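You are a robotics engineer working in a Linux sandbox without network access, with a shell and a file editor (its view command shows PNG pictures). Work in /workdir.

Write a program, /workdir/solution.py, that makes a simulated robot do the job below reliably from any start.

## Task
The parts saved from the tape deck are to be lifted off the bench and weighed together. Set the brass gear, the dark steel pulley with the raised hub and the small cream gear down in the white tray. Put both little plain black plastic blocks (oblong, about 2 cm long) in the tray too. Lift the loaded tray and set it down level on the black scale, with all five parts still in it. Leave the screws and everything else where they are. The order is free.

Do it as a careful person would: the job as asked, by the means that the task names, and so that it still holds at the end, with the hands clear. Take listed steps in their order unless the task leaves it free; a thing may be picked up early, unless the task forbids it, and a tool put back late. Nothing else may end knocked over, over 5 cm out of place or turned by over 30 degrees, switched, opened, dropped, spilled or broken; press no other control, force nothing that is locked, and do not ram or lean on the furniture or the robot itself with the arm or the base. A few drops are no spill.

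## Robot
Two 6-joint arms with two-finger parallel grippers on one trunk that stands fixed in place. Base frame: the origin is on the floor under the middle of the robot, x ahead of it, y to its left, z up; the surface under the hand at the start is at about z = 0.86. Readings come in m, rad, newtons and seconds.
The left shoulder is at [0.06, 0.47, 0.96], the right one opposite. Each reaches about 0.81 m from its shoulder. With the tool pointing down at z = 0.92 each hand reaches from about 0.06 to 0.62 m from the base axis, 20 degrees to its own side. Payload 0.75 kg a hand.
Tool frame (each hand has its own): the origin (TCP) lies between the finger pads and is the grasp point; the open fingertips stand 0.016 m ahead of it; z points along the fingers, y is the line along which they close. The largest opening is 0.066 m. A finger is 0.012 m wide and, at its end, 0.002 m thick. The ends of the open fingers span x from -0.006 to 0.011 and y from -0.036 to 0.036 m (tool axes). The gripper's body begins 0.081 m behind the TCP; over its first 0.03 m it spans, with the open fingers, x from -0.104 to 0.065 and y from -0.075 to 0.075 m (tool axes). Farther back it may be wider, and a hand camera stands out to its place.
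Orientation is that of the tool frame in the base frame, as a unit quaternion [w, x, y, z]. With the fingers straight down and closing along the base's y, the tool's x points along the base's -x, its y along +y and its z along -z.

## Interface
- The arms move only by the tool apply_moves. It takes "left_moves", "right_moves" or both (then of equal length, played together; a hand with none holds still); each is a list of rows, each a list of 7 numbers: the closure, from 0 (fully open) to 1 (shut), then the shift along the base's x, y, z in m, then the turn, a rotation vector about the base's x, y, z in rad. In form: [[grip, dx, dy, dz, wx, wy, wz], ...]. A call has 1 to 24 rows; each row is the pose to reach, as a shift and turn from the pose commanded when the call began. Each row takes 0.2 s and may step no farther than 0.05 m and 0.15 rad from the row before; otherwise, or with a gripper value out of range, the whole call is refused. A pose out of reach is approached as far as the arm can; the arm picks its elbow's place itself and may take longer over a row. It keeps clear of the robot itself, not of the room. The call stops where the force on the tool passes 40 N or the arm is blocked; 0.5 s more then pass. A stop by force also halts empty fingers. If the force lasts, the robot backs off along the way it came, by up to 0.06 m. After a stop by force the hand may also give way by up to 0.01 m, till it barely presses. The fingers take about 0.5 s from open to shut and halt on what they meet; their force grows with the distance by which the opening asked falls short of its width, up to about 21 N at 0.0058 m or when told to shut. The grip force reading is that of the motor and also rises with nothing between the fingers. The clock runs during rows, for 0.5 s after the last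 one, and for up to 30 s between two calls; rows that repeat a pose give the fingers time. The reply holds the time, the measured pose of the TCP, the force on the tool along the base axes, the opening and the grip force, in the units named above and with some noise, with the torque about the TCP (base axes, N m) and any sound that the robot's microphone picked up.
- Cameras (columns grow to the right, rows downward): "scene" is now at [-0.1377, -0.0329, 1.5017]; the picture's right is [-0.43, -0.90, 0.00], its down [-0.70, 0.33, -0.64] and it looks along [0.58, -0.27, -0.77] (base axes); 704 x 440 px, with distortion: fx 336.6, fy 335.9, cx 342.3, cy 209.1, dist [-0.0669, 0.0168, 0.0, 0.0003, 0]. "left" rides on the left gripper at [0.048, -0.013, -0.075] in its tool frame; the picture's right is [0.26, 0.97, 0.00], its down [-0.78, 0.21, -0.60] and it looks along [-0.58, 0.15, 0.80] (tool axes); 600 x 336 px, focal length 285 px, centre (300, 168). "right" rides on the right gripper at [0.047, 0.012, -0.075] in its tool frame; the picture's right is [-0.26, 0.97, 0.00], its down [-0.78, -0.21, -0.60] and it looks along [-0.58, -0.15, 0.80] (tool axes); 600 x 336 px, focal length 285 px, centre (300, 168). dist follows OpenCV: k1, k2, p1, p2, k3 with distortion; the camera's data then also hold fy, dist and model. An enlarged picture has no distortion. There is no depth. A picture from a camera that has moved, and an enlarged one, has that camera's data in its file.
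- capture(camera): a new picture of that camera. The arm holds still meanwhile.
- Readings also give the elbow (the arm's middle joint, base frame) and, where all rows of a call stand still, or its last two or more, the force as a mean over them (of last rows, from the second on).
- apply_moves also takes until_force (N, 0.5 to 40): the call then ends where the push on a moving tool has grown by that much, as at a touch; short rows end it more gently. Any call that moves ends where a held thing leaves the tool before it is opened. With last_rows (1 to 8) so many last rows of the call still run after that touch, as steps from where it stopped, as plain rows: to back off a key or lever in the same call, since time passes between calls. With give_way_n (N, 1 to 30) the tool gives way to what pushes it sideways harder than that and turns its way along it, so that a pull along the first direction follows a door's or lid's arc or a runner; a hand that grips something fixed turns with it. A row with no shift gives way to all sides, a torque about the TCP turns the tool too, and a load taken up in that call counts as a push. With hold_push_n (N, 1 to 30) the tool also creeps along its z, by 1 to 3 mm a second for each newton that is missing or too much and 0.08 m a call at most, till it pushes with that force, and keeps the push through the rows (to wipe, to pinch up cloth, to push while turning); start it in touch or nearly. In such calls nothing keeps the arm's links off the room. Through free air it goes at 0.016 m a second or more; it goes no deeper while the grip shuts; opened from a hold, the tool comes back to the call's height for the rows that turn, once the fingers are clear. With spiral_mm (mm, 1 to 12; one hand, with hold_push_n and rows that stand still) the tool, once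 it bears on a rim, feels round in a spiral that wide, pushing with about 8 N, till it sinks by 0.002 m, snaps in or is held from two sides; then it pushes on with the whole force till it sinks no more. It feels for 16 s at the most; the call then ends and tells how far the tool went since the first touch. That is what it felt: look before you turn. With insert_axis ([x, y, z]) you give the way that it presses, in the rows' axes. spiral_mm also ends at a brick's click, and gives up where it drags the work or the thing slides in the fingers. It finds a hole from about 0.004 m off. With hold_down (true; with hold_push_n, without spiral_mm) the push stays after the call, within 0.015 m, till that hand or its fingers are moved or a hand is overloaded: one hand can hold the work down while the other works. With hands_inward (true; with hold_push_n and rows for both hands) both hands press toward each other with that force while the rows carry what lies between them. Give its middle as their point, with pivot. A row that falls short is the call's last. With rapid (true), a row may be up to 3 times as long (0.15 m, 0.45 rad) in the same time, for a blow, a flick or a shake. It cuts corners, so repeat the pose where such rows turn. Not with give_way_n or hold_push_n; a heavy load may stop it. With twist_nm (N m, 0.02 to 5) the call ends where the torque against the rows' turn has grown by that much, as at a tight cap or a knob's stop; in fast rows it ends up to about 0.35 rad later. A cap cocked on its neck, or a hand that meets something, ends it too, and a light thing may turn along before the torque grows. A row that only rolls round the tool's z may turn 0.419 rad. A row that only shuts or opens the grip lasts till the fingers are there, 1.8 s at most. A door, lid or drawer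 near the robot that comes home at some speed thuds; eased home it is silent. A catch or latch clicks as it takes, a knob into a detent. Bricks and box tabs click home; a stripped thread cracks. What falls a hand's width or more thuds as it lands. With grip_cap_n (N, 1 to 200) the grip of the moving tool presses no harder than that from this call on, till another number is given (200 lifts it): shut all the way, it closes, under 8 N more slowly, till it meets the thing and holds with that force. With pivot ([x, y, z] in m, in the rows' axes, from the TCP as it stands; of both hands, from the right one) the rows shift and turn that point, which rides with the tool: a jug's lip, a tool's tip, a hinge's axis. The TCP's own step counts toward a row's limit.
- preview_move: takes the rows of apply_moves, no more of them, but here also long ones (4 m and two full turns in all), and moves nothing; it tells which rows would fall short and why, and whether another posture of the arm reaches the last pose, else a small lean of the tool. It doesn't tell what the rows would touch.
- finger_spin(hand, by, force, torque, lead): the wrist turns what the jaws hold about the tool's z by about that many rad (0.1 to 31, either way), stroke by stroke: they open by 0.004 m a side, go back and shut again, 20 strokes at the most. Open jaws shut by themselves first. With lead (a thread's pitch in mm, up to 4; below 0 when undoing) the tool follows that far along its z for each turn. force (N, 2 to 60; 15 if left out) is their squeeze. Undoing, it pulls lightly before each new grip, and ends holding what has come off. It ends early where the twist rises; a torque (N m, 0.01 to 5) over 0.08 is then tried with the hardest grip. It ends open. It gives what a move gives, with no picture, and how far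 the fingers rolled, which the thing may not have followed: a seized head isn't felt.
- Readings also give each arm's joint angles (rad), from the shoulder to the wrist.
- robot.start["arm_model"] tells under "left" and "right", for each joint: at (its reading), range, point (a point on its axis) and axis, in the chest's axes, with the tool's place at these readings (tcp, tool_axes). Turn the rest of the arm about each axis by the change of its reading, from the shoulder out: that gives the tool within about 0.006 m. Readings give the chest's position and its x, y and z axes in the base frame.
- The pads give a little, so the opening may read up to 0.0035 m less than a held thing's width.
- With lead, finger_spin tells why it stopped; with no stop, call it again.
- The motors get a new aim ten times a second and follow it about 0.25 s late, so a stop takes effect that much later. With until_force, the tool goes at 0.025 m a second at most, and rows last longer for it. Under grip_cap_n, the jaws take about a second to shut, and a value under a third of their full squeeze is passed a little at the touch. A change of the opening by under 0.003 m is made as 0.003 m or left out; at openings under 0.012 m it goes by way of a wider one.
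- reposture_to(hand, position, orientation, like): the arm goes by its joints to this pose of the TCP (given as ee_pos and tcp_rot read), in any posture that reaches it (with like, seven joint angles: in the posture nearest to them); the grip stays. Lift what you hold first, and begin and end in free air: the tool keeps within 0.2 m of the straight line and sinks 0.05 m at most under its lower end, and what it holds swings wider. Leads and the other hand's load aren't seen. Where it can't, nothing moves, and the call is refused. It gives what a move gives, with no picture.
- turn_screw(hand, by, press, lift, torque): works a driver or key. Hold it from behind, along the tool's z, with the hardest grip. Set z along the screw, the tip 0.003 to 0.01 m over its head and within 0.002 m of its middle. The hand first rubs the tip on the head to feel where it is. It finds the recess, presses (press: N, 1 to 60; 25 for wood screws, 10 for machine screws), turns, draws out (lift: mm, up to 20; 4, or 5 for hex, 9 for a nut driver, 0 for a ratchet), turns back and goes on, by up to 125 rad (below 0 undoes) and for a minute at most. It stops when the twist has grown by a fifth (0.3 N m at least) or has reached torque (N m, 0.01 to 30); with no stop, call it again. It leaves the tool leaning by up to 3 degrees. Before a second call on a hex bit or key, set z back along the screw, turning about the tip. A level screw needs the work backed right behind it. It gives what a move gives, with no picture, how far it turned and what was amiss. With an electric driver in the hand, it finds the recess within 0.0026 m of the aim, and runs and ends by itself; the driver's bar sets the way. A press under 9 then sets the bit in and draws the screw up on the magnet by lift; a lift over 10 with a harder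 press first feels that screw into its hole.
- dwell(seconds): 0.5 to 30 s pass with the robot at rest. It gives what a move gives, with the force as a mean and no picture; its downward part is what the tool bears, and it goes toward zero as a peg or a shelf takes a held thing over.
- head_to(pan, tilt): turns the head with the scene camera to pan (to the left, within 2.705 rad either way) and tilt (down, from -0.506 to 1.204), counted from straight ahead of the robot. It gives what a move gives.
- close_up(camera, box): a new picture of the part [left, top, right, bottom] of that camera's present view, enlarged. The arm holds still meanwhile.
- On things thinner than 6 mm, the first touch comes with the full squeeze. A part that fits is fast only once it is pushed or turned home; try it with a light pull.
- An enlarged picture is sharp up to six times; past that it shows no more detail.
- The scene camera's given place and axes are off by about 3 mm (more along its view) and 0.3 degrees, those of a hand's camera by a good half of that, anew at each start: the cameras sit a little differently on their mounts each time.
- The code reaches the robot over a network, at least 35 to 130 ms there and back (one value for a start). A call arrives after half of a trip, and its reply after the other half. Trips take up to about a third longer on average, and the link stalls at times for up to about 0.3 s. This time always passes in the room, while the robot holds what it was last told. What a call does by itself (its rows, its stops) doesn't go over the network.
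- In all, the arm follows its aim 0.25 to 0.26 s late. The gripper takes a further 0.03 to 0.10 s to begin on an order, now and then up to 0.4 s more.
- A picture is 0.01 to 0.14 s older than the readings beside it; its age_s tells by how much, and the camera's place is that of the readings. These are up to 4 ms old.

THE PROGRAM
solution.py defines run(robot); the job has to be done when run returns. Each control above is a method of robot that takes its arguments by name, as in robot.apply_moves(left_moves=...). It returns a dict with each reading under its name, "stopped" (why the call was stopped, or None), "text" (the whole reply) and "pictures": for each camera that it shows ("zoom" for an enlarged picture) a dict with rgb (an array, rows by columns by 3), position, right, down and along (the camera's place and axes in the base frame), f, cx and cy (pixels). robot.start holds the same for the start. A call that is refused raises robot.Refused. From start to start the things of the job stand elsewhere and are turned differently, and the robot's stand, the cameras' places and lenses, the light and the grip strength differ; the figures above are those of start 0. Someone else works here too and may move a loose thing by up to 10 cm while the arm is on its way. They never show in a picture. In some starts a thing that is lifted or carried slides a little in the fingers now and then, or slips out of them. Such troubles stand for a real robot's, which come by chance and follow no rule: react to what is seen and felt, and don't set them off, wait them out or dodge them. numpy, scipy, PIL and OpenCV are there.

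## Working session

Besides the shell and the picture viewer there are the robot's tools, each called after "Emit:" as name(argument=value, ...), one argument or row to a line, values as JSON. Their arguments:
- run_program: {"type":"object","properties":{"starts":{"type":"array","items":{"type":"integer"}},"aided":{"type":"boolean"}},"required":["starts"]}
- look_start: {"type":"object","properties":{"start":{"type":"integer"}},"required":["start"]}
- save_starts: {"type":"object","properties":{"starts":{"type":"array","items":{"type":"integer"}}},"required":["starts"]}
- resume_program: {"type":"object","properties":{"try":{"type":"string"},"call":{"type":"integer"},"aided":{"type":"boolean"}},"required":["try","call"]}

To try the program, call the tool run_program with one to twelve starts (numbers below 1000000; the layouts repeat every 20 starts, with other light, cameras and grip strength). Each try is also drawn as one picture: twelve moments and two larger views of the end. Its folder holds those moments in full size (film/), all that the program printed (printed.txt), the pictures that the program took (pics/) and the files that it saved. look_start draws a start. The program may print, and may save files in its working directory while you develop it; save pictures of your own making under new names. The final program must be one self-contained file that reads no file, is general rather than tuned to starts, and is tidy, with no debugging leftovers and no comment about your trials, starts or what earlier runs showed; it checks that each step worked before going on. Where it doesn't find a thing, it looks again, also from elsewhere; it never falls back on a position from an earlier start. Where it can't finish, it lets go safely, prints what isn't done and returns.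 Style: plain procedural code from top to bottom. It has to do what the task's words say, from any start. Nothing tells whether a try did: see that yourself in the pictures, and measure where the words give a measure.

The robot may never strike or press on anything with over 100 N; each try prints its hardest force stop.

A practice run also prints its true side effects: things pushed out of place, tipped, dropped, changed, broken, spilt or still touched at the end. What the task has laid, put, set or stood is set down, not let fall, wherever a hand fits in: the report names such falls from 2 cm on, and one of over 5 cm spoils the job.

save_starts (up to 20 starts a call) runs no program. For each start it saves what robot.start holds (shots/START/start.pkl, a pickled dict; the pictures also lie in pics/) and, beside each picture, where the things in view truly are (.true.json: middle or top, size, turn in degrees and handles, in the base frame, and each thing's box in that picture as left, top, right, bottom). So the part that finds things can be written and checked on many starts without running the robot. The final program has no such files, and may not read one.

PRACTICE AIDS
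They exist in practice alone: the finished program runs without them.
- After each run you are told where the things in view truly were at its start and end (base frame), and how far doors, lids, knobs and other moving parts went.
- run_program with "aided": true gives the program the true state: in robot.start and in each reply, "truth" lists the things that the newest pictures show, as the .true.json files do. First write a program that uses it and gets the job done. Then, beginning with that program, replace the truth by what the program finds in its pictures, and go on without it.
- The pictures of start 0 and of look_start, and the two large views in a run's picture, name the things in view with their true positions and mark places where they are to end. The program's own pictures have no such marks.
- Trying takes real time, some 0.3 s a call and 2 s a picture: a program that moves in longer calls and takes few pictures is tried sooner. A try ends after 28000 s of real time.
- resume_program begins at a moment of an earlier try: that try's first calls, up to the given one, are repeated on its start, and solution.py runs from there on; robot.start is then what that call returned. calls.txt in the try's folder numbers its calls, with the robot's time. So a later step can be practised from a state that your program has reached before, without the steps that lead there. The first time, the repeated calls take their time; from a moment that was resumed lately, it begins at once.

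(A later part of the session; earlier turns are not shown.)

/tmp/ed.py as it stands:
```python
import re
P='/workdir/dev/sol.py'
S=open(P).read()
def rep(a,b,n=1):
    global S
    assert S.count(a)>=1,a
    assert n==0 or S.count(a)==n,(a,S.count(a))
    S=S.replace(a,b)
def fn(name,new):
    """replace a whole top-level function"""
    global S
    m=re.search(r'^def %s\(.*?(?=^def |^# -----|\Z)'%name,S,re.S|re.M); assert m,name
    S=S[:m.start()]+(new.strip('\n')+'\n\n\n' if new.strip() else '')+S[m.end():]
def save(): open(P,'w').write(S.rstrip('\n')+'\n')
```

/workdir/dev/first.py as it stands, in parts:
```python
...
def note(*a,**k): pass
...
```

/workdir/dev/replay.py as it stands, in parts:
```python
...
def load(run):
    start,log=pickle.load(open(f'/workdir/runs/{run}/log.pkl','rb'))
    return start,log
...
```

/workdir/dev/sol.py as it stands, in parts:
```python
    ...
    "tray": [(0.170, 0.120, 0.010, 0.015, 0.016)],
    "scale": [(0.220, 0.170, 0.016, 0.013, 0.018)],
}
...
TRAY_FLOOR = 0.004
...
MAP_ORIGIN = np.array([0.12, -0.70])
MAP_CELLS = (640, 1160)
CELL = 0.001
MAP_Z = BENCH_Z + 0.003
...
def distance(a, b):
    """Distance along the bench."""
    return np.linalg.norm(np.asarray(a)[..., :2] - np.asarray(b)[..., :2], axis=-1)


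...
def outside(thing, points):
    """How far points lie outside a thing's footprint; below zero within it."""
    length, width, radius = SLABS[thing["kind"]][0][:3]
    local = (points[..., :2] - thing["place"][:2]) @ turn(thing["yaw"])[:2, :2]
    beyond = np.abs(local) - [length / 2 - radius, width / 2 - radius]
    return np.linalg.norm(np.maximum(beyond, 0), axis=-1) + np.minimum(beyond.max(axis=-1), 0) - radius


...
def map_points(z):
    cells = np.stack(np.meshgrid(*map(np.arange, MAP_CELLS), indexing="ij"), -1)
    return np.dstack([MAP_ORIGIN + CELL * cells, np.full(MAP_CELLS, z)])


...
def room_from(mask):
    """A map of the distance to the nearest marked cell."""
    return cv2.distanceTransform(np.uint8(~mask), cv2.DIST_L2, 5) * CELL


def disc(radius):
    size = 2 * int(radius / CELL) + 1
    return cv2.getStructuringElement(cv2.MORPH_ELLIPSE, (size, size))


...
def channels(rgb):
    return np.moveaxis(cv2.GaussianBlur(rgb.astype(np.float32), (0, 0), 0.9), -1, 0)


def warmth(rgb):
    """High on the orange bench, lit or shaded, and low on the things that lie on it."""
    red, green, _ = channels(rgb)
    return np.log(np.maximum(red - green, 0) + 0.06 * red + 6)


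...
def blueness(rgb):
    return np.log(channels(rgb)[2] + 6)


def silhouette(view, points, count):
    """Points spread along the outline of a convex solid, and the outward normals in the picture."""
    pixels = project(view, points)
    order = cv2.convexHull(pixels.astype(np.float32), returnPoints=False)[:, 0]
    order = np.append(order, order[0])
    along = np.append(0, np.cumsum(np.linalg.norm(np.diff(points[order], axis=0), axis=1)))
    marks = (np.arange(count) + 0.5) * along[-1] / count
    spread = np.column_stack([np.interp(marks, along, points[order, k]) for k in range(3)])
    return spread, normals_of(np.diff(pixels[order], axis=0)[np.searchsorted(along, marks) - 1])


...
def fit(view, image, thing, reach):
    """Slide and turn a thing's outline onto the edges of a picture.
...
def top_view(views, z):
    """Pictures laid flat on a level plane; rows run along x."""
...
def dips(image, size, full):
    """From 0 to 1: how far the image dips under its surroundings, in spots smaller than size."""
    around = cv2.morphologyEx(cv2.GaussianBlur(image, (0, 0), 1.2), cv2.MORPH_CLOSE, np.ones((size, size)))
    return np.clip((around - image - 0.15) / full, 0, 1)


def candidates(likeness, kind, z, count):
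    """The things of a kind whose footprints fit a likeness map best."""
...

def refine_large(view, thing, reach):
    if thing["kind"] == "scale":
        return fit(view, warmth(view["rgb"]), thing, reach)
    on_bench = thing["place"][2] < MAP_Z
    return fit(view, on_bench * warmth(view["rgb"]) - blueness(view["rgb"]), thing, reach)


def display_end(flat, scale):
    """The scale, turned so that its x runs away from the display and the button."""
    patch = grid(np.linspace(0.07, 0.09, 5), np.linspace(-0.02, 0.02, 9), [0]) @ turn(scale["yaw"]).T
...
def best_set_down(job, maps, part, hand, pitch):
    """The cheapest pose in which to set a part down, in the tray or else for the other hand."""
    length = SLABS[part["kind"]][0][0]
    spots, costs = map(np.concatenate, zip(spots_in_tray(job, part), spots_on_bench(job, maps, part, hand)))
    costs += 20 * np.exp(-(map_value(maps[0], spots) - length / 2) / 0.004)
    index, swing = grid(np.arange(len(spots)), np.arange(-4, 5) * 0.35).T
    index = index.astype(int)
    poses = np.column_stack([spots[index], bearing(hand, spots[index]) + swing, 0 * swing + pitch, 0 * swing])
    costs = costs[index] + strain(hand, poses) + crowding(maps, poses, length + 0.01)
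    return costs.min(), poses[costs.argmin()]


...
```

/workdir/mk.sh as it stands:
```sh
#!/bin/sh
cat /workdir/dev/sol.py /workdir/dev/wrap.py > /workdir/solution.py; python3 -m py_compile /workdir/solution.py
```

```bash
cd /workdir; cat > /tmp/e.py <<'EOF'
exec(open('/tmp/ed.py').read())
fn('find_loaded','''
def find_loaded(view, tray):
    """The parts that lie in the tray; steel may glint as white as the tray, but its edges show."""
    floor = tray["place"][2] + TRAY_FLOOR
    flat, points = top_view([view], floor + 0.004), map_points(floor)
    _, green, blue = channels(flat) + 5
    free = outside(tray, points) < -0.005
    dark = dips(blueness(flat), 51, 1.0)
    edges = cv2.morphologyEx(blueness(flat), cv2.MORPH_GRADIENT, disc(0.001)) > 0.12
    marked = np.uint8(((dark > 0.05) | edges) & free)
    filled = ndimage.binary_fill_holes(cv2.morphologyEx(marked, cv2.MORPH_CLOSE, disc(0.002)))
    loaded = []
    for kind, likeness in (("gear", green > 1.4 * blue), ("pulley", filled), ("pinion", filled),
                           ("block", dark > 0.85), ("block", dark > 0.85)):
        part = candidates(likeness & free, kind, floor, 1)[0]
        note("in tray", kind, part["like"])
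        if part["like"] > 0.4:
            loaded.append(part)
            free &= outside(part, points) > 0.004
    return loaded
''')
save()
EOF
python3 /tmp/e.py
cat > dev/evl.py <<'EOF'
import sys,pickle,numpy as np,cv2
cv2.setNumThreads(1)
from multiprocessing import Pool
g={'note':None}; exec(open('/workdir/dev/sol.py').read(),g)
D=pickle.load(open('/workdir/dev/trays.pkl','rb'))
K={'brass gear':'gear','drive pulley':'pulley','nylon pinion':'pinion','catch block':'block'}
sc=[]
g['note']=lambda tag,*a,**k: sc.append(a) if tag=='in tray' else None
def one(o):
    view=dict(o['view'],rgb=cv2.imdecode(o['view']['rgb'],1))
    for k in ('position','right','down','along'): view[k]=np.array(view[k])
    tt=[t for t in o['truth'] if t['name']=='drip tray' and 'centre' in t]
    if not tt: return None
    T=dict(kind='tray',place=np.array(tt[0]['centre']),yaw=np.radians(tt[0]['yaw']))
    true=sorted(K[t['name']] for t in o['truth'] if t['name'] in K and g['outside'](T,np.array(t['centre']))<0)
    T['place'][2]=0.86 if T['place'][2]<0.878 else 0.878
    tray=g['refine_large'](view,T,0.03)
    sc.clear()
    got=sorted(p['kind'] for p in g['find_loaded'](view,tray))
    return o['run'],o['n'],true,got,list(sc),tray,T
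pos={};neg={}
D=[o for o in D if o['truth'] and (o['run'][:3]!='015' or o['n']<20)]
with Pool(2) as P: R=[r for r in P.map(one,D) if r]
for run,n,true,got,s,tray,T in R:
    left=list(true)
    for k,v in s:
        if k in left: left.remove(k); pos.setdefault(k,[]).append((round(float(v),2),run,n))
        else: neg.setdefault(k,[]).append((round(float(v),2),run,n))
    if got!=true: print(run,n,true,got)
    if tray['place'][2]>0.87: print('  on scale',run,np.round((tray['place']-T['place'])[:2]*1000),round(np.degrees(g['wrap'](tray['yaw']-T['yaw'],np.pi)),1), 'before',np.round((prev['place']-Tp['place'])[:2]*1000))
    prev,Tp=tray,T
for k in pos: print(k,len(pos[k]),'pos',sorted(pos[k])[:3],'neg',sorted(neg[k])[-3:])
EOF
time python3 dev/evl.py
```

```text
007_start1 44 ['pulley'] ['block', 'block', 'pinion', 'pulley']
007_start1 303 ['gear', 'pulley'] ['block', 'block', 'pinion', 'pulley']
007_start1 338 ['gear', 'pulley'] ['block', 'block', 'gear', 'pinion', 'pulley']
007_start1 372 ['gear', 'pulley'] ['block', 'block', 'gear', 'pinion', 'pulley']
007_start1 406 ['gear', 'pulley'] ['block', 'block', 'gear', 'pinion', 'pulley']
008_start1 47 ['pulley'] ['block', 'block', 'pinion', 'pulley']
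008_start1 115 ['gear', 'pulley'] ['block', 'block', 'pinion', 'pulley']
008_start1 158 ['gear', 'pinion', 'pulley'] ['block', 'block', 'gear', 'pinion', 'pulley']
008_start1 208 ['block', 'gear', 'pinion', 'pulley'] ['block', 'block', 'gear', 'pinion', 'pulley']
008_start2 49 ['pulley'] ['block', 'block', 'pinion', 'pulley']
008_start2 110 ['gear', 'pulley'] ['block', 'block', 'gear', 'pinion', 'pulley']
008_start2 154 ['gear', 'pinion', 'pulley'] ['block', 'block', 'gear', 'pinion', 'pulley']
008_start2 218 ['block', 'gear', 'pinion', 'pulley'] ['block', 'block', 'gear', 'pinion', 'pulley']
008_start3 47 ['pulley'] ['block', 'block', 'pinion', 'pulley']
008_start3 90 ['gear', 'pulley'] ['block', 'block', 'gear', 'pinion', 'pulley']
008_start3 133 ['gear', 'pinion', 'pulley'] ['block', 'block', 'pinion', 'pulley']
008_start3 197 ['block', 'gear', 'pinion', 'pulley'] ['block', 'block', 'gear', 'pinion', 'pulley']
008_start7 49 ['pulley'] ['block', 'block', 'pinion', 'pulley']
008_start7 98 ['gear', 'pulley'] ['block', 'block', 'pinion', 'pulley']
008_start7 186 ['gear', 'pinion', 'pulley'] ['block', 'block', 'pinion', 'pulley']
008_start7 247 ['block', 'gear', 'pinion', 'pulley'] ['block', 'block', 'gear', 'pinion', 'pulley']
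  on scale 009_start202 [-4.  6.] 0.2 before [3. 2.]
  on scale 009_start210 [-0. -1.] 0.7 before [-2. -1.]
  on scale 009_start211 [-14.   7.] 0.5 before [0. 3.]
  on scale 009_start212 [-4.  7.] 0.5 before [-5.  5.]
  on scale 009_start214 [1. 1.] 0.0 before [-0.  2.]
009_start217 359 ['block', 'gear', 'pinion', 'pulley'] ['block', 'block', 'gear', 'pinion', 'pulley']
  on scale 009_start217 [5. 3.] -0.3 before [5. 4.]
  on scale 009_start218 [-10.   6.] 0.3 before [-1. -2.]
009_start219 167 ['gear', 'pinion', 'pulley'] ['block', 'block', 'gear', 'pinion', 'pulley']
009_start219 218 ['block', 'gear', 'pinion', 'pulley'] ['block', 'block', 'gear', 'pinion', 'pulley']
009_start219 258 ['block', 'gear', 'pinion', 'pulley'] ['block', 'block', 'gear', 'pinion', 'pulley']
009_start219 266 ['block', 'gear', 'pinion', 'pulley'] ['block', 'block', 'gear', 'pinion', 'pulley']
009_start219 274 ['block', 'gear', 'pinion', 'pulley'] ['block', 'block', 'gear', 'pinion', 'pulley']
009_start219 282 ['block', 'gear', 'pinion', 'pulley'] ['block', 'block', 'gear', 'pinion', 'pulley']
009_start219 323 ['block', 'gear', 'pinion', 'pulley'] ['block', 'block', 'gear', 'pinion', 'pulley']
009_start219 390 ['block', 'gear', 'pinion', 'pulley'] ['block', 'block', 'gear', 'pinion', 'pulley']
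  on scale 009_start219 [ 2. -4.] 0.3 before [ 2. -4.]
pulley 121 pos [(0.45, '008_start3', 133), (0.45, '008_start7', 98), (0.46, '008_start2', 110)] neg [(0.17, '009_start211', 12), (0.17, '015_start211', 12), (0.18, '008_start1', 12)]
gear 102 pos [(0.01, '007_start1', 303), (0.07, '008_start7', 98), (0.12, '008_start1', 115)] neg [(0.15, '008_start7', 49), (0.16, '008_start3', 47), (0.27, '008_start2', 49)]
pinion 81 pos [(0.49, '008_start3', 133), (0.49, '008_start7', 186), (0.53, '008_start3', 243)] neg [(0.66, '007_start1', 303), (0.66, '008_start3', 90), (0.7, '007_start1', 44)]
block 78 pos [(0.5, '008_start2', 240), (0.5, '008_start2', 343), (0.5, '008_start2', 395)] neg [(0.84, '008_start7', 98), (0.86, '007_start1', 303), (0.87, '008_start2', 110)]
real	1m23.078s
user	2m23.002s
sys	0m4.557s
```

```bash
cd /workdir; cat > /tmp/v.py <<'EOF'
import sys,pickle,numpy as np,cv2
g={'note':None}; exec(open('/workdir/dev/sol.py').read(),g)
D=pickle.load(open('/workdir/dev/trays.pkl','rb'))
g['note']=lambda tag,*a,**k: None
ims=[]
for run,n in [('009_start219',167),('009_start217',359),('009_start210',257),('009_start211',None),('008_start2',240),('007_start1',44),('009_start218',437),('009_start202',None)]:
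    o=[o for o in D if o['run']==run and (n is None or o['n']==n)][-1]
    view=dict(o['view'],rgb=cv2.imdecode(o['view']['rgb'],1))
    for k in ('position','right','down','along'): view[k]=np.array(view[k])
    tt=[t for t in o['truth'] if t['name']=='drip tray' and 'centre' in t]
    T=dict(kind='tray',place=np.array(tt[0]['centre']),yaw=np.radians(tt[0]['yaw']))
    T['place'][2]=0.86 if T['place'][2]<0.878 else 0.878
    tray=g['refine_large'](view,T,0.03)
    L=g['find_loaded'](view,tray)
    im=view['rgb'][...,::-1].copy()
    for t in L+[tray]:
        for uv in g['project'](view,g['silhouette'](view,g['solid'](t),40)[0]): cv2.circle(im,tuple(np.int32(np.round(uv))),1,(0,255,0),-1)
    for i,t in enumerate(L): cv2.putText(im,'%s %.2f'%(t['kind'],t['like']),(100,40+18*i),0,0.55,(255,255,0),2)
    cv2.putText(im,'%s %d'%(run,o['n']),(100,18),0,0.55,(255,255,0),2)
    ims.append(cv2.resize(im[:,90:-90],(480,403)))
cv2.imwrite('/tmp/t.png',np.vstack([np.hstack(ims[:4]),np.hstack(ims[4:])]))
EOF
python3 /tmp/v.py
```

```text
(no output)
```

View /tmp/t.png

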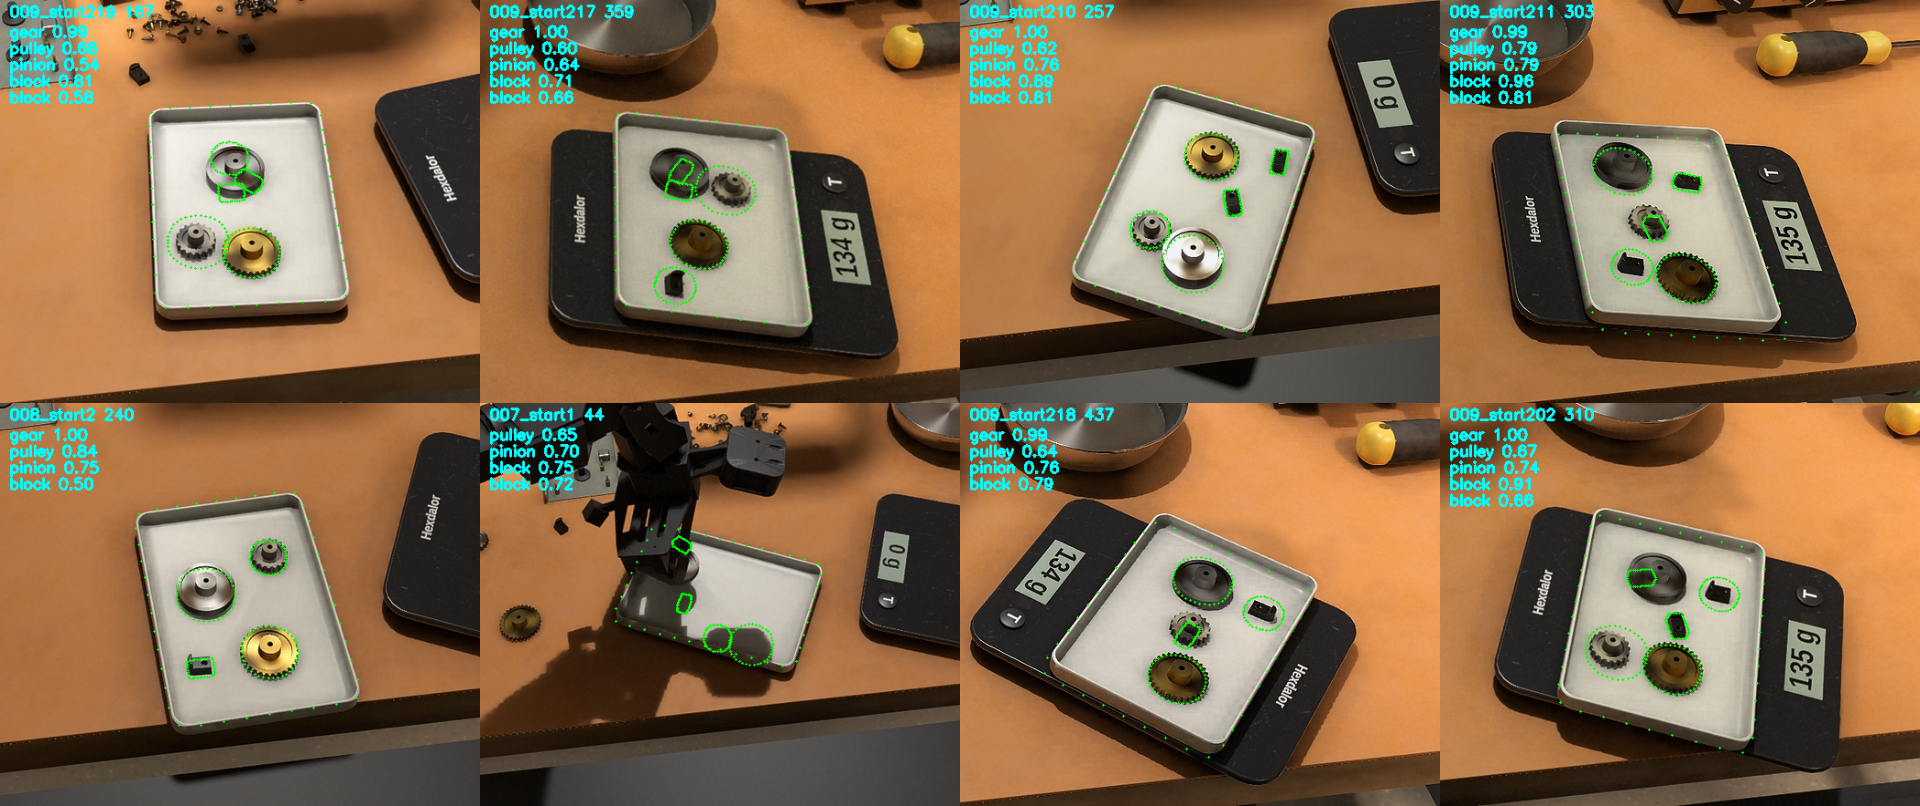

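```bash
cd /workdir; cat > /tmp/e.py <<'EOF'
exec(open('/tmp/ed.py').read())
fn('find_loaded','''
def find_loaded(view, tray):
    """The parts that lie in the tray, told apart by colour and by the widest circle that fits them.

    Steel may glint as white as the tray, but its edges show."""
    floor = tray["place"][2] + TRAY_FLOOR
    flat, points = top_view([view], floor + 0.004), map_points(floor)
    _, green, blue = channels(flat) + 5
    free = outside(tray, points) < -0.005
    dark = dips(blueness(flat), 51, 1.0)
    edges = cv2.morphologyEx(blueness(flat), cv2.MORPH_GRADIENT, disc(0.001)) > 0.15
    filled = ndimage.binary_fill_holes(((dark > 0.1) | edges) & free)
    loaded = []
    for kind, mask, least in (("gear", green > 1.4 * blue, 0.008), ("pulley", filled, 0.018), ("pinion", filled, 0.0115),
                              ("block", dark > 0.7, 0.0025), ("block", dark > 0.7, 0.0025)):
        radius = room_from(~(mask & free))
        note("in tray", kind, radius.max() * 1000)
        if radius.max() > least:
            cell = np.unravel_index(radius.argmax(), MAP_CELLS)
            loaded.append(min(candidates(mask & free & (distance(points, points[cell]) < radius.max() + 0.006), kind, floor, 1), key=len))
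            free &= outside(loaded[-1], points) > 0.005
    return loaded
''')
save()
EOF
python3 /tmp/e.py
sed -i "s/^D=\[o for o in D if o\['truth'\].*/D=[o for o in D if o['truth'] and (o['run'][:3]!='015' or o['n']<20) and o['run'][:3]>'008']/" dev/evl.py
time python3 dev/evl.py | grep -v "on scale"
```

```text
009_start210 213 ['block', 'gear', 'pinion', 'pulley'] ['block', 'block', 'gear', 'pinion']
009_start212 90 ['pulley'] ['block', 'pinion']
009_start212 141 ['gear', 'pulley'] ['block', 'block', 'gear', 'pinion']
009_start212 186 ['gear', 'pinion', 'pulley'] ['block', 'block', 'gear', 'pinion']
009_start212 232 ['block', 'gear', 'pinion', 'pulley'] ['block', 'block', 'gear', 'pinion']
009_start212 285 ['block', 'block', 'gear', 'pinion', 'pulley'] ['block', 'block', 'gear', 'pinion']
009_start214 80 ['pulley'] ['block', 'block', 'pinion']
009_start214 127 ['gear', 'pulley'] ['block', 'gear', 'pinion']
009_start214 185 ['gear', 'pinion', 'pulley'] ['block', 'block', 'gear', 'pinion']
009_start214 244 ['block', 'gear', 'pinion', 'pulley'] ['block', 'block', 'gear', 'pinion']
009_start214 307 ['block', 'block', 'gear', 'pinion', 'pulley'] ['block', 'block', 'gear', 'pinion']
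009_start217 112 ['gear', 'pulley'] ['block', 'gear', 'pinion']
009_start217 204 ['gear', 'pinion', 'pulley'] ['block', 'block', 'gear', 'pinion']
009_start217 246 ['block', 'gear', 'pinion', 'pulley'] ['block', 'block', 'gear', 'pinion']
009_start217 256 ['block', 'gear', 'pinion', 'pulley'] ['block', 'block', 'gear', 'pinion']
009_start217 315 ['block', 'gear', 'pinion', 'pulley'] ['block', 'block', 'gear', 'pinion']
009_start219 66 ['pulley'] ['block', 'pinion']
009_start219 115 ['gear', 'pulley'] ['block', 'gear', 'pinion']
009_start219 167 ['gear', 'pinion', 'pulley'] ['block', 'block', 'gear', 'pinion']
009_start219 218 ['block', 'gear', 'pinion', 'pulley'] ['block', 'block', 'gear', 'pinion']
009_start219 250 ['block', 'gear', 'pinion', 'pulley'] ['block', 'block', 'gear', 'pinion']
009_start219 258 ['block', 'gear', 'pinion', 'pulley'] ['block', 'block', 'gear', 'pinion']
009_start219 266 ['block', 'gear', 'pinion', 'pulley'] ['block', 'block', 'gear', 'pinion']
009_start219 274 ['block', 'gear', 'pinion', 'pulley'] ['block', 'block', 'gear', 'pinion']
009_start219 282 ['block', 'gear', 'pinion', 'pulley'] ['block', 'block', 'gear', 'pinion']
009_start219 292 ['block', 'gear', 'pinion', 'pulley'] ['block', 'block', 'gear', 'pinion']
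009_start219 323 ['block', 'gear', 'pinion', 'pulley'] ['block', 'block', 'gear', 'pinion']
009_start219 351 ['block', 'gear', 'pinion', 'pulley'] ['block', 'block', 'gear', 'pinion']
pulley 65 pos [(14.59, '009_start212', 285), (14.98, '009_start212', 90), (15.0, '009_start214', 127)] neg [(3.2, '009_start212', 34), (3.2, '015_start211', 12), (3.2, '015_start212', 12)]
gear 57 pos [(13.18, '009_start202', 174), (13.39, '009_start202', 109), (13.78, '009_start202', 223)] neg [(2.2, '009_start211', 65), (2.8, '009_start214', 80), (2.8, '009_start217', 65)]
pinion 49 pos [(12.38, '009_start210', 257), (12.6, '009_start210', 169), (13.78, '009_start210', 299)] neg [(15.18, '009_start212', 141), (15.18, '009_start214', 80), (15.39, '009_start219', 66)]
block 49 pos [(4.0, '009_start211', 214), (4.2, '009_start210', 213), (4.2, '009_start210', 257)] neg [(7.0, '009_start214', 127), (7.19, '009_start214', 80), (7.19, '009_start214', 185)]
real	0m36.704s
user	1m2.808s
sys	0m2.036s
```

```bash
cd /workdir; cat > /tmp/v.py <<'EOF'
import sys,pickle,numpy as np,cv2
g={'note':None}; exec(open('/workdir/dev/sol.py').read(),g)
globals().update(g)
D=pickle.load(open('/workdir/dev/trays.pkl','rb'))
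ims=[]
for run,n in [('009_start219',167),('009_start217',246),('009_start210',213),('009_start212',285),('009_start214',307),('009_start202',None)]:
    o=[o for o in D if o['run']==run and (n is None or o['n']==n)][-1]
    view=dict(o['view'],rgb=cv2.imdecode(o['view']['rgb'],1))
    for k in ('position','right','down','along'): view[k]=np.array(view[k])
    tray=o['tray']
    floor = tray["place"][2] + TRAY_FLOOR
    flat, points = top_view([view], floor + 0.004), map_points(floor)
    free = outside(tray, points) < -0.005
    dark = dips(blueness(flat), 51, 1.0)
    edges = cv2.morphologyEx(blueness(flat), cv2.MORPH_GRADIENT, disc(0.001)) > 0.15
    filled = ndimage.binary_fill_holes(((dark > 0.1) | edges) & free)
    i,j=np.int32((tray['place'][:2]-MAP_ORIGIN)/CELL)
    s=np.s_[i-100:i+100,j-100:j+100]
    m=np.dstack([filled*100,(edges&free)*255,dark*free*255]).astype(np.uint8)
    ims.append(cv2.resize(np.vstack([flat[s][...,::-1],m[s]]),None,fx=1.5,fy=1.5))
cv2.imwrite('/tmp/t.png',np.hstack(ims))
EOF
python3 /tmp/v.py
```

```text
(no output)
```

View /tmp/t.png

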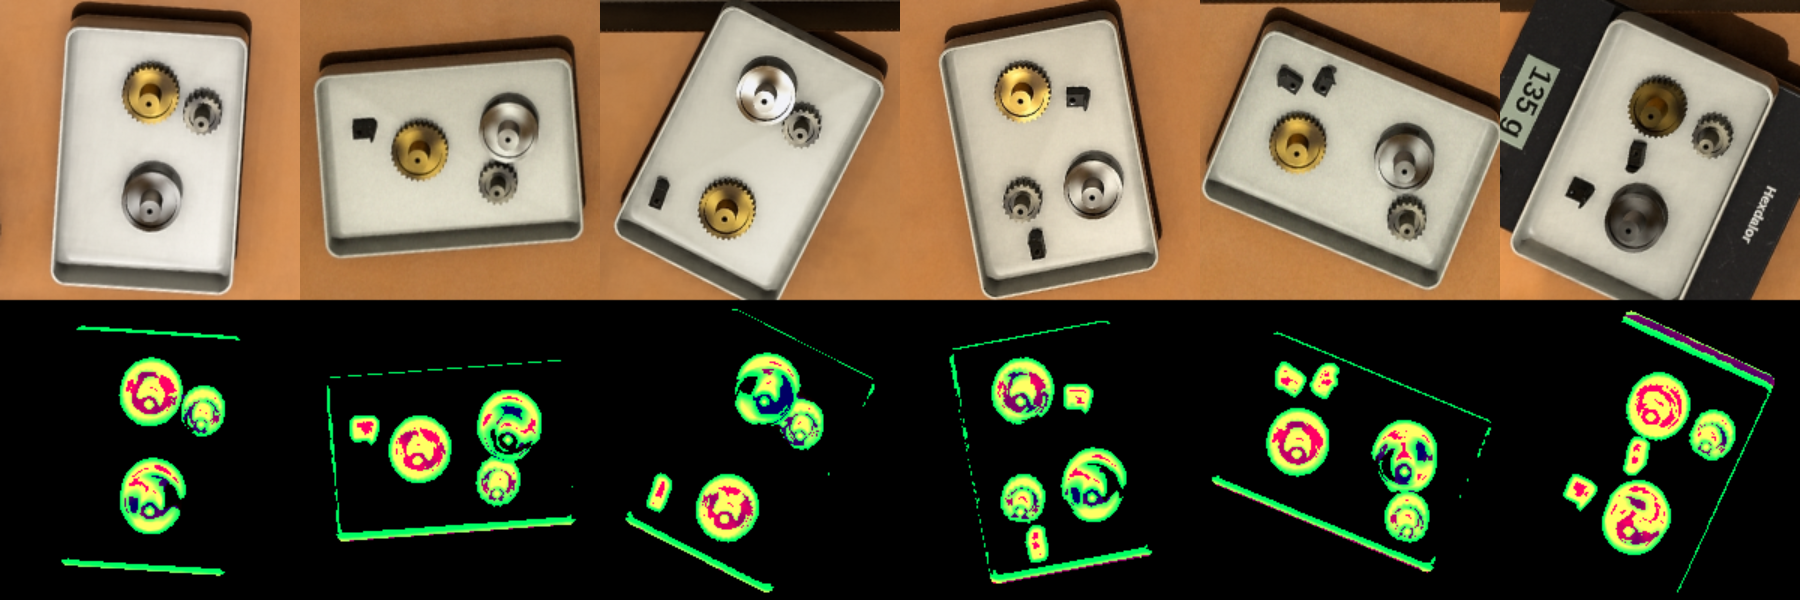

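```bash
cd /workdir; cat > /tmp/e.py <<'EOF'
exec(open('/tmp/ed.py').read())
fn('find_loaded','''
def find_loaded(view, tray):
    """The parts that lie in the tray, told apart by colour and by the widest circle that fits them.

    Steel may glint as white as the tray, but its edges show."""
    floor = tray["place"][2] + TRAY_FLOOR
    flat, points = top_view([view], floor + 0.004), map_points(floor)
    _, green, blue = channels(flat) + 5
    dark = dips(blueness(flat), 51, 1.0)
    marked = (dark > 0.1) | (cv2.morphologyEx(blueness(flat), cv2.MORPH_GRADIENT, disc(0.001)) > 0.12)
    free, loaded = outside(tray, points) < -0.007, []
    for kind, mask, gaps, least in (("gear", green > 1.4 * blue, 0.001, 0.008), ("pulley", marked, 0.004, 0.0175),
                                    ("pinion", marked, 0.001, 0.011), *[("block", dark > 0.7, 0, 0.0027)] * 2):
        mask = ndimage.binary_fill_holes(cv2.morphologyEx(np.uint8(mask & free), cv2.MORPH_CLOSE, disc(gaps)))
        radius = room_from(~mask)
        note("in tray", kind, radius.max() * 1000)
        if radius.max() > least:
            mask &= distance(points, points[radius == radius.max()][0]) < radius.max() + 0.005
            loaded += candidates(mask, kind, floor, 1)
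            free &= outside(loaded[-1], points) > 0.005
    return loaded
''')
fn('refine_large','''
def refine_large(view, thing, reach):
    """The scale, or the tray on the bench or on the scale, fitted to a picture."""
    if thing["kind"] == "scale":
        return fit(view, warmth(view["rgb"]), thing, reach)
    if thing["place"][2] < MAP_Z:
        return fit(view, warmth(view["rgb"]) - blueness(view["rgb"]), thing, reach)
    return dict(fit(view, -blueness(view["rgb"]), dict(thing, kind="tray body"), reach), kind="tray")
''')
rep('''    "scale": [(0.220''','''    "tray body": [(0.170, 0.120, 0.010, 0.002, 0.016)],
    "scale": [(0.220''')
rep("- length / 2) / 0.004)","- length / 2) / 0.005)")
save()
EOF
python3 /tmp/e.py
time python3 dev/evl.py
```

```text
  on scale 009_start202 [3. 2.] 0.3 before [3. 2.]
  on scale 009_start210 [-0. -2.] 0.7 before [-2. -1.]
  on scale 009_start211 [-1.  3.] -0.2 before [0. 3.]
  on scale 009_start212 [-4.  6.] 0.5 before [-5.  5.]
  on scale 009_start214 [2. 0.] 0.1 before [-0.  2.]
  on scale 009_start217 [5. 2.] -0.1 before [5. 4.]
  on scale 009_start218 [ 0. -3.] 0.2 before [-1. -2.]
009_start219 390 ['block', 'gear', 'pinion', 'pulley'] ['block', 'block', 'gear', 'pinion', 'pulley']
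  on scale 009_start219 [ 3. -5.] 0.3 before [ 2. -4.]
pulley 65 pos [(19.98, '009_start212', 232), (20.18, '009_start202', 60), (20.18, '009_start202', 174)] neg [(3.0, '015_start212', 12), (3.2, '009_start211', 12), (3.2, '015_start211', 12)]
gear 57 pos [(16.58, '009_start218', 200), (16.58, '009_start218', 258), (16.58, '009_start218', 274)] neg [(2.2, '009_start211', 65), (2.8, '009_start214', 80), (2.8, '009_start217', 65)]
pinion 49 pos [(13.4, '009_start210', 169), (13.4, '009_start210', 213), (13.4, '009_start210', 257)] neg [(2.8, '015_start211', 12), (3.0, '009_start219', 66), (3.0, '009_start219', 115)]
block 49 pos [(4.0, '009_start211', 214), (4.2, '009_start210', 213), (4.2, '009_start210', 257)] neg [(2.0, '009_start219', 282), (2.0, '009_start219', 323), (2.8, '009_start219', 390)]
real	0m35.520s
user	1m1.348s
sys	0m2.338s
```

```bash
cd /workdir; sed -i 's/\*\[("block", dark > 0.7, 0, 0.0027)\] \* 2/*[("block", dark > 0.9, 0, 0.0027)] * 2/' dev/sol.py; cp dev/sol.py /tmp/sol_keep.py
sed -i "s/'pos',sorted(pos\[k\])\[:3\]/'pos',sorted(pos[k])[:2],'max',max(pos[k])/" dev/evl.py
python3 dev/evl.py | grep -v "on scale"
# confusion test: after pulley, test a second pulley; after the pinion, a second pinion
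python3 - <<'EOF'
s=open('/workdir/dev/sol.py').read()
s=s.replace('("pulley", marked, 0.004, 0.0175),','("pulley", marked, 0.004, 0.0175),("pulley", marked, 0.004, 0.0175),').replace('("pinion", marked, 0.001, 0.011),','("pinion", marked, 0.001, 0.011),("pinion", marked, 0.001, 0.011),')
open('/workdir/dev/sol.py','w').write(s)
EOF
python3 dev/evl.py | grep -v "on scale"; cp /tmp/sol_keep.py dev/sol.py
```

```text
pulley 65 pos [(19.98, '009_start212', 232), (20.18, '009_start202', 60)] max (23.18, '009_start217', 359) neg [(3.0, '015_start212', 12), (3.2, '009_start211', 12), (3.2, '015_start211', 12)]
gear 57 pos [(16.58, '009_start218', 200), (16.58, '009_start218', 258)] max (18.2, '009_start210', 118) neg [(2.2, '009_start211', 65), (2.8, '009_start214', 80), (2.8, '009_start217', 65)]
pinion 49 pos [(13.4, '009_start210', 169), (13.4, '009_start210', 213)] max (15.18, '009_start219', 390) neg [(2.8, '015_start211', 12), (3.0, '009_start219', 66), (3.0, '009_start219', 115)]
block 49 pos [(4.0, '009_start210', 257), (4.0, '009_start211', 214)] max (7.19, '009_start212', 326) neg [(2.0, '009_start219', 167), (2.0, '009_start219', 323), (2.2, '009_start219', 390)]
pulley 65 pos [(19.98, '009_start212', 232), (20.18, '009_start202', 60)] max (23.18, '009_start217', 359) neg [(15.18, '009_start211', 303), (15.18, '009_start218', 437), (15.18, '009_start219', 390)]
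gear 57 pos [(16.58, '009_start218', 200), (16.58, '009_start218', 258)] max (18.2, '009_start210', 118) neg [(2.2, '009_start211', 65), (2.8, '009_start214', 80), (2.8, '009_start217', 65)]
pinion 49 pos [(13.4, '009_start210', 169), (13.4, '009_start210', 213)] max (15.18, '009_start219', 390) neg [(9.59, '009_start219', 292), (9.59, '009_start219', 323), (9.79, '009_start219', 351)]
block 49 pos [(4.0, '009_start210', 257), (4.0, '009_start211', 214)] max (7.19, '009_start212', 326) neg [(2.0, '009_start219', 167), (2.0, '009_start219', 323), (2.2, '009_start219', 390)]
```

```bash
cd /workdir; cmp /tmp/sol_keep.py dev/sol.py && echo restored; sed -i 's/("pinion", marked, 0.001, 0.011), \*\[("block", dark > 0.9, 0, 0.0027)\]/("pinion", marked, 0.001, 0.0116), *[("block", dark > 0.9, 0, 0.003)]/' dev/sol.py; grep -n -A22 "^def find_loaded" dev/sol.py; ./mk.sh
```

```text
restored
377:def find_loaded(view, tray):
378-    """The parts that lie in the tray, told apart by colour and by the widest circle that fits them.
379-
380-    Steel may glint as white as the tray, but its edges show."""
381-    floor = tray["place"][2] + TRAY_FLOOR
382-    flat, points = top_view([view], floor + 0.004), map_points(floor)
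383-    _, green, blue = channels(flat) + 5
384-    dark = dips(blueness(flat), 51, 1.0)
385-    marked = (dark > 0.1) | (cv2.morphologyEx(blueness(flat), cv2.MORPH_GRADIENT, disc(0.001)) > 0.12)
386-    free, loaded = outside(tray, points) < -0.007, []
387-    for kind, mask, gaps, least in (("gear", green > 1.4 * blue, 0.001, 0.008), ("pulley", marked, 0.004, 0.0175),
388-                                    ("pinion", marked, 0.001, 0.0116), *[("block", dark > 0.9, 0, 0.003)] * 2):
389-        mask = ndimage.binary_fill_holes(cv2.morphologyEx(np.uint8(mask & free), cv2.MORPH_CLOSE, disc(gaps)))
390-        radius = room_from(~mask)
391-        note("in tray", kind, radius.max() * 1000)
392-        if radius.max() > least:
393-            mask &= distance(points, points[radius == radius.max()][0]) < radius.max() + 0.005
394-            loaded += candidates(mask, kind, floor, 1)
395-            free &= outside(loaded[-1], points) > 0.005
396-    return loaded
397-
398-
399-def shadow_of(job, thing, grow):
```

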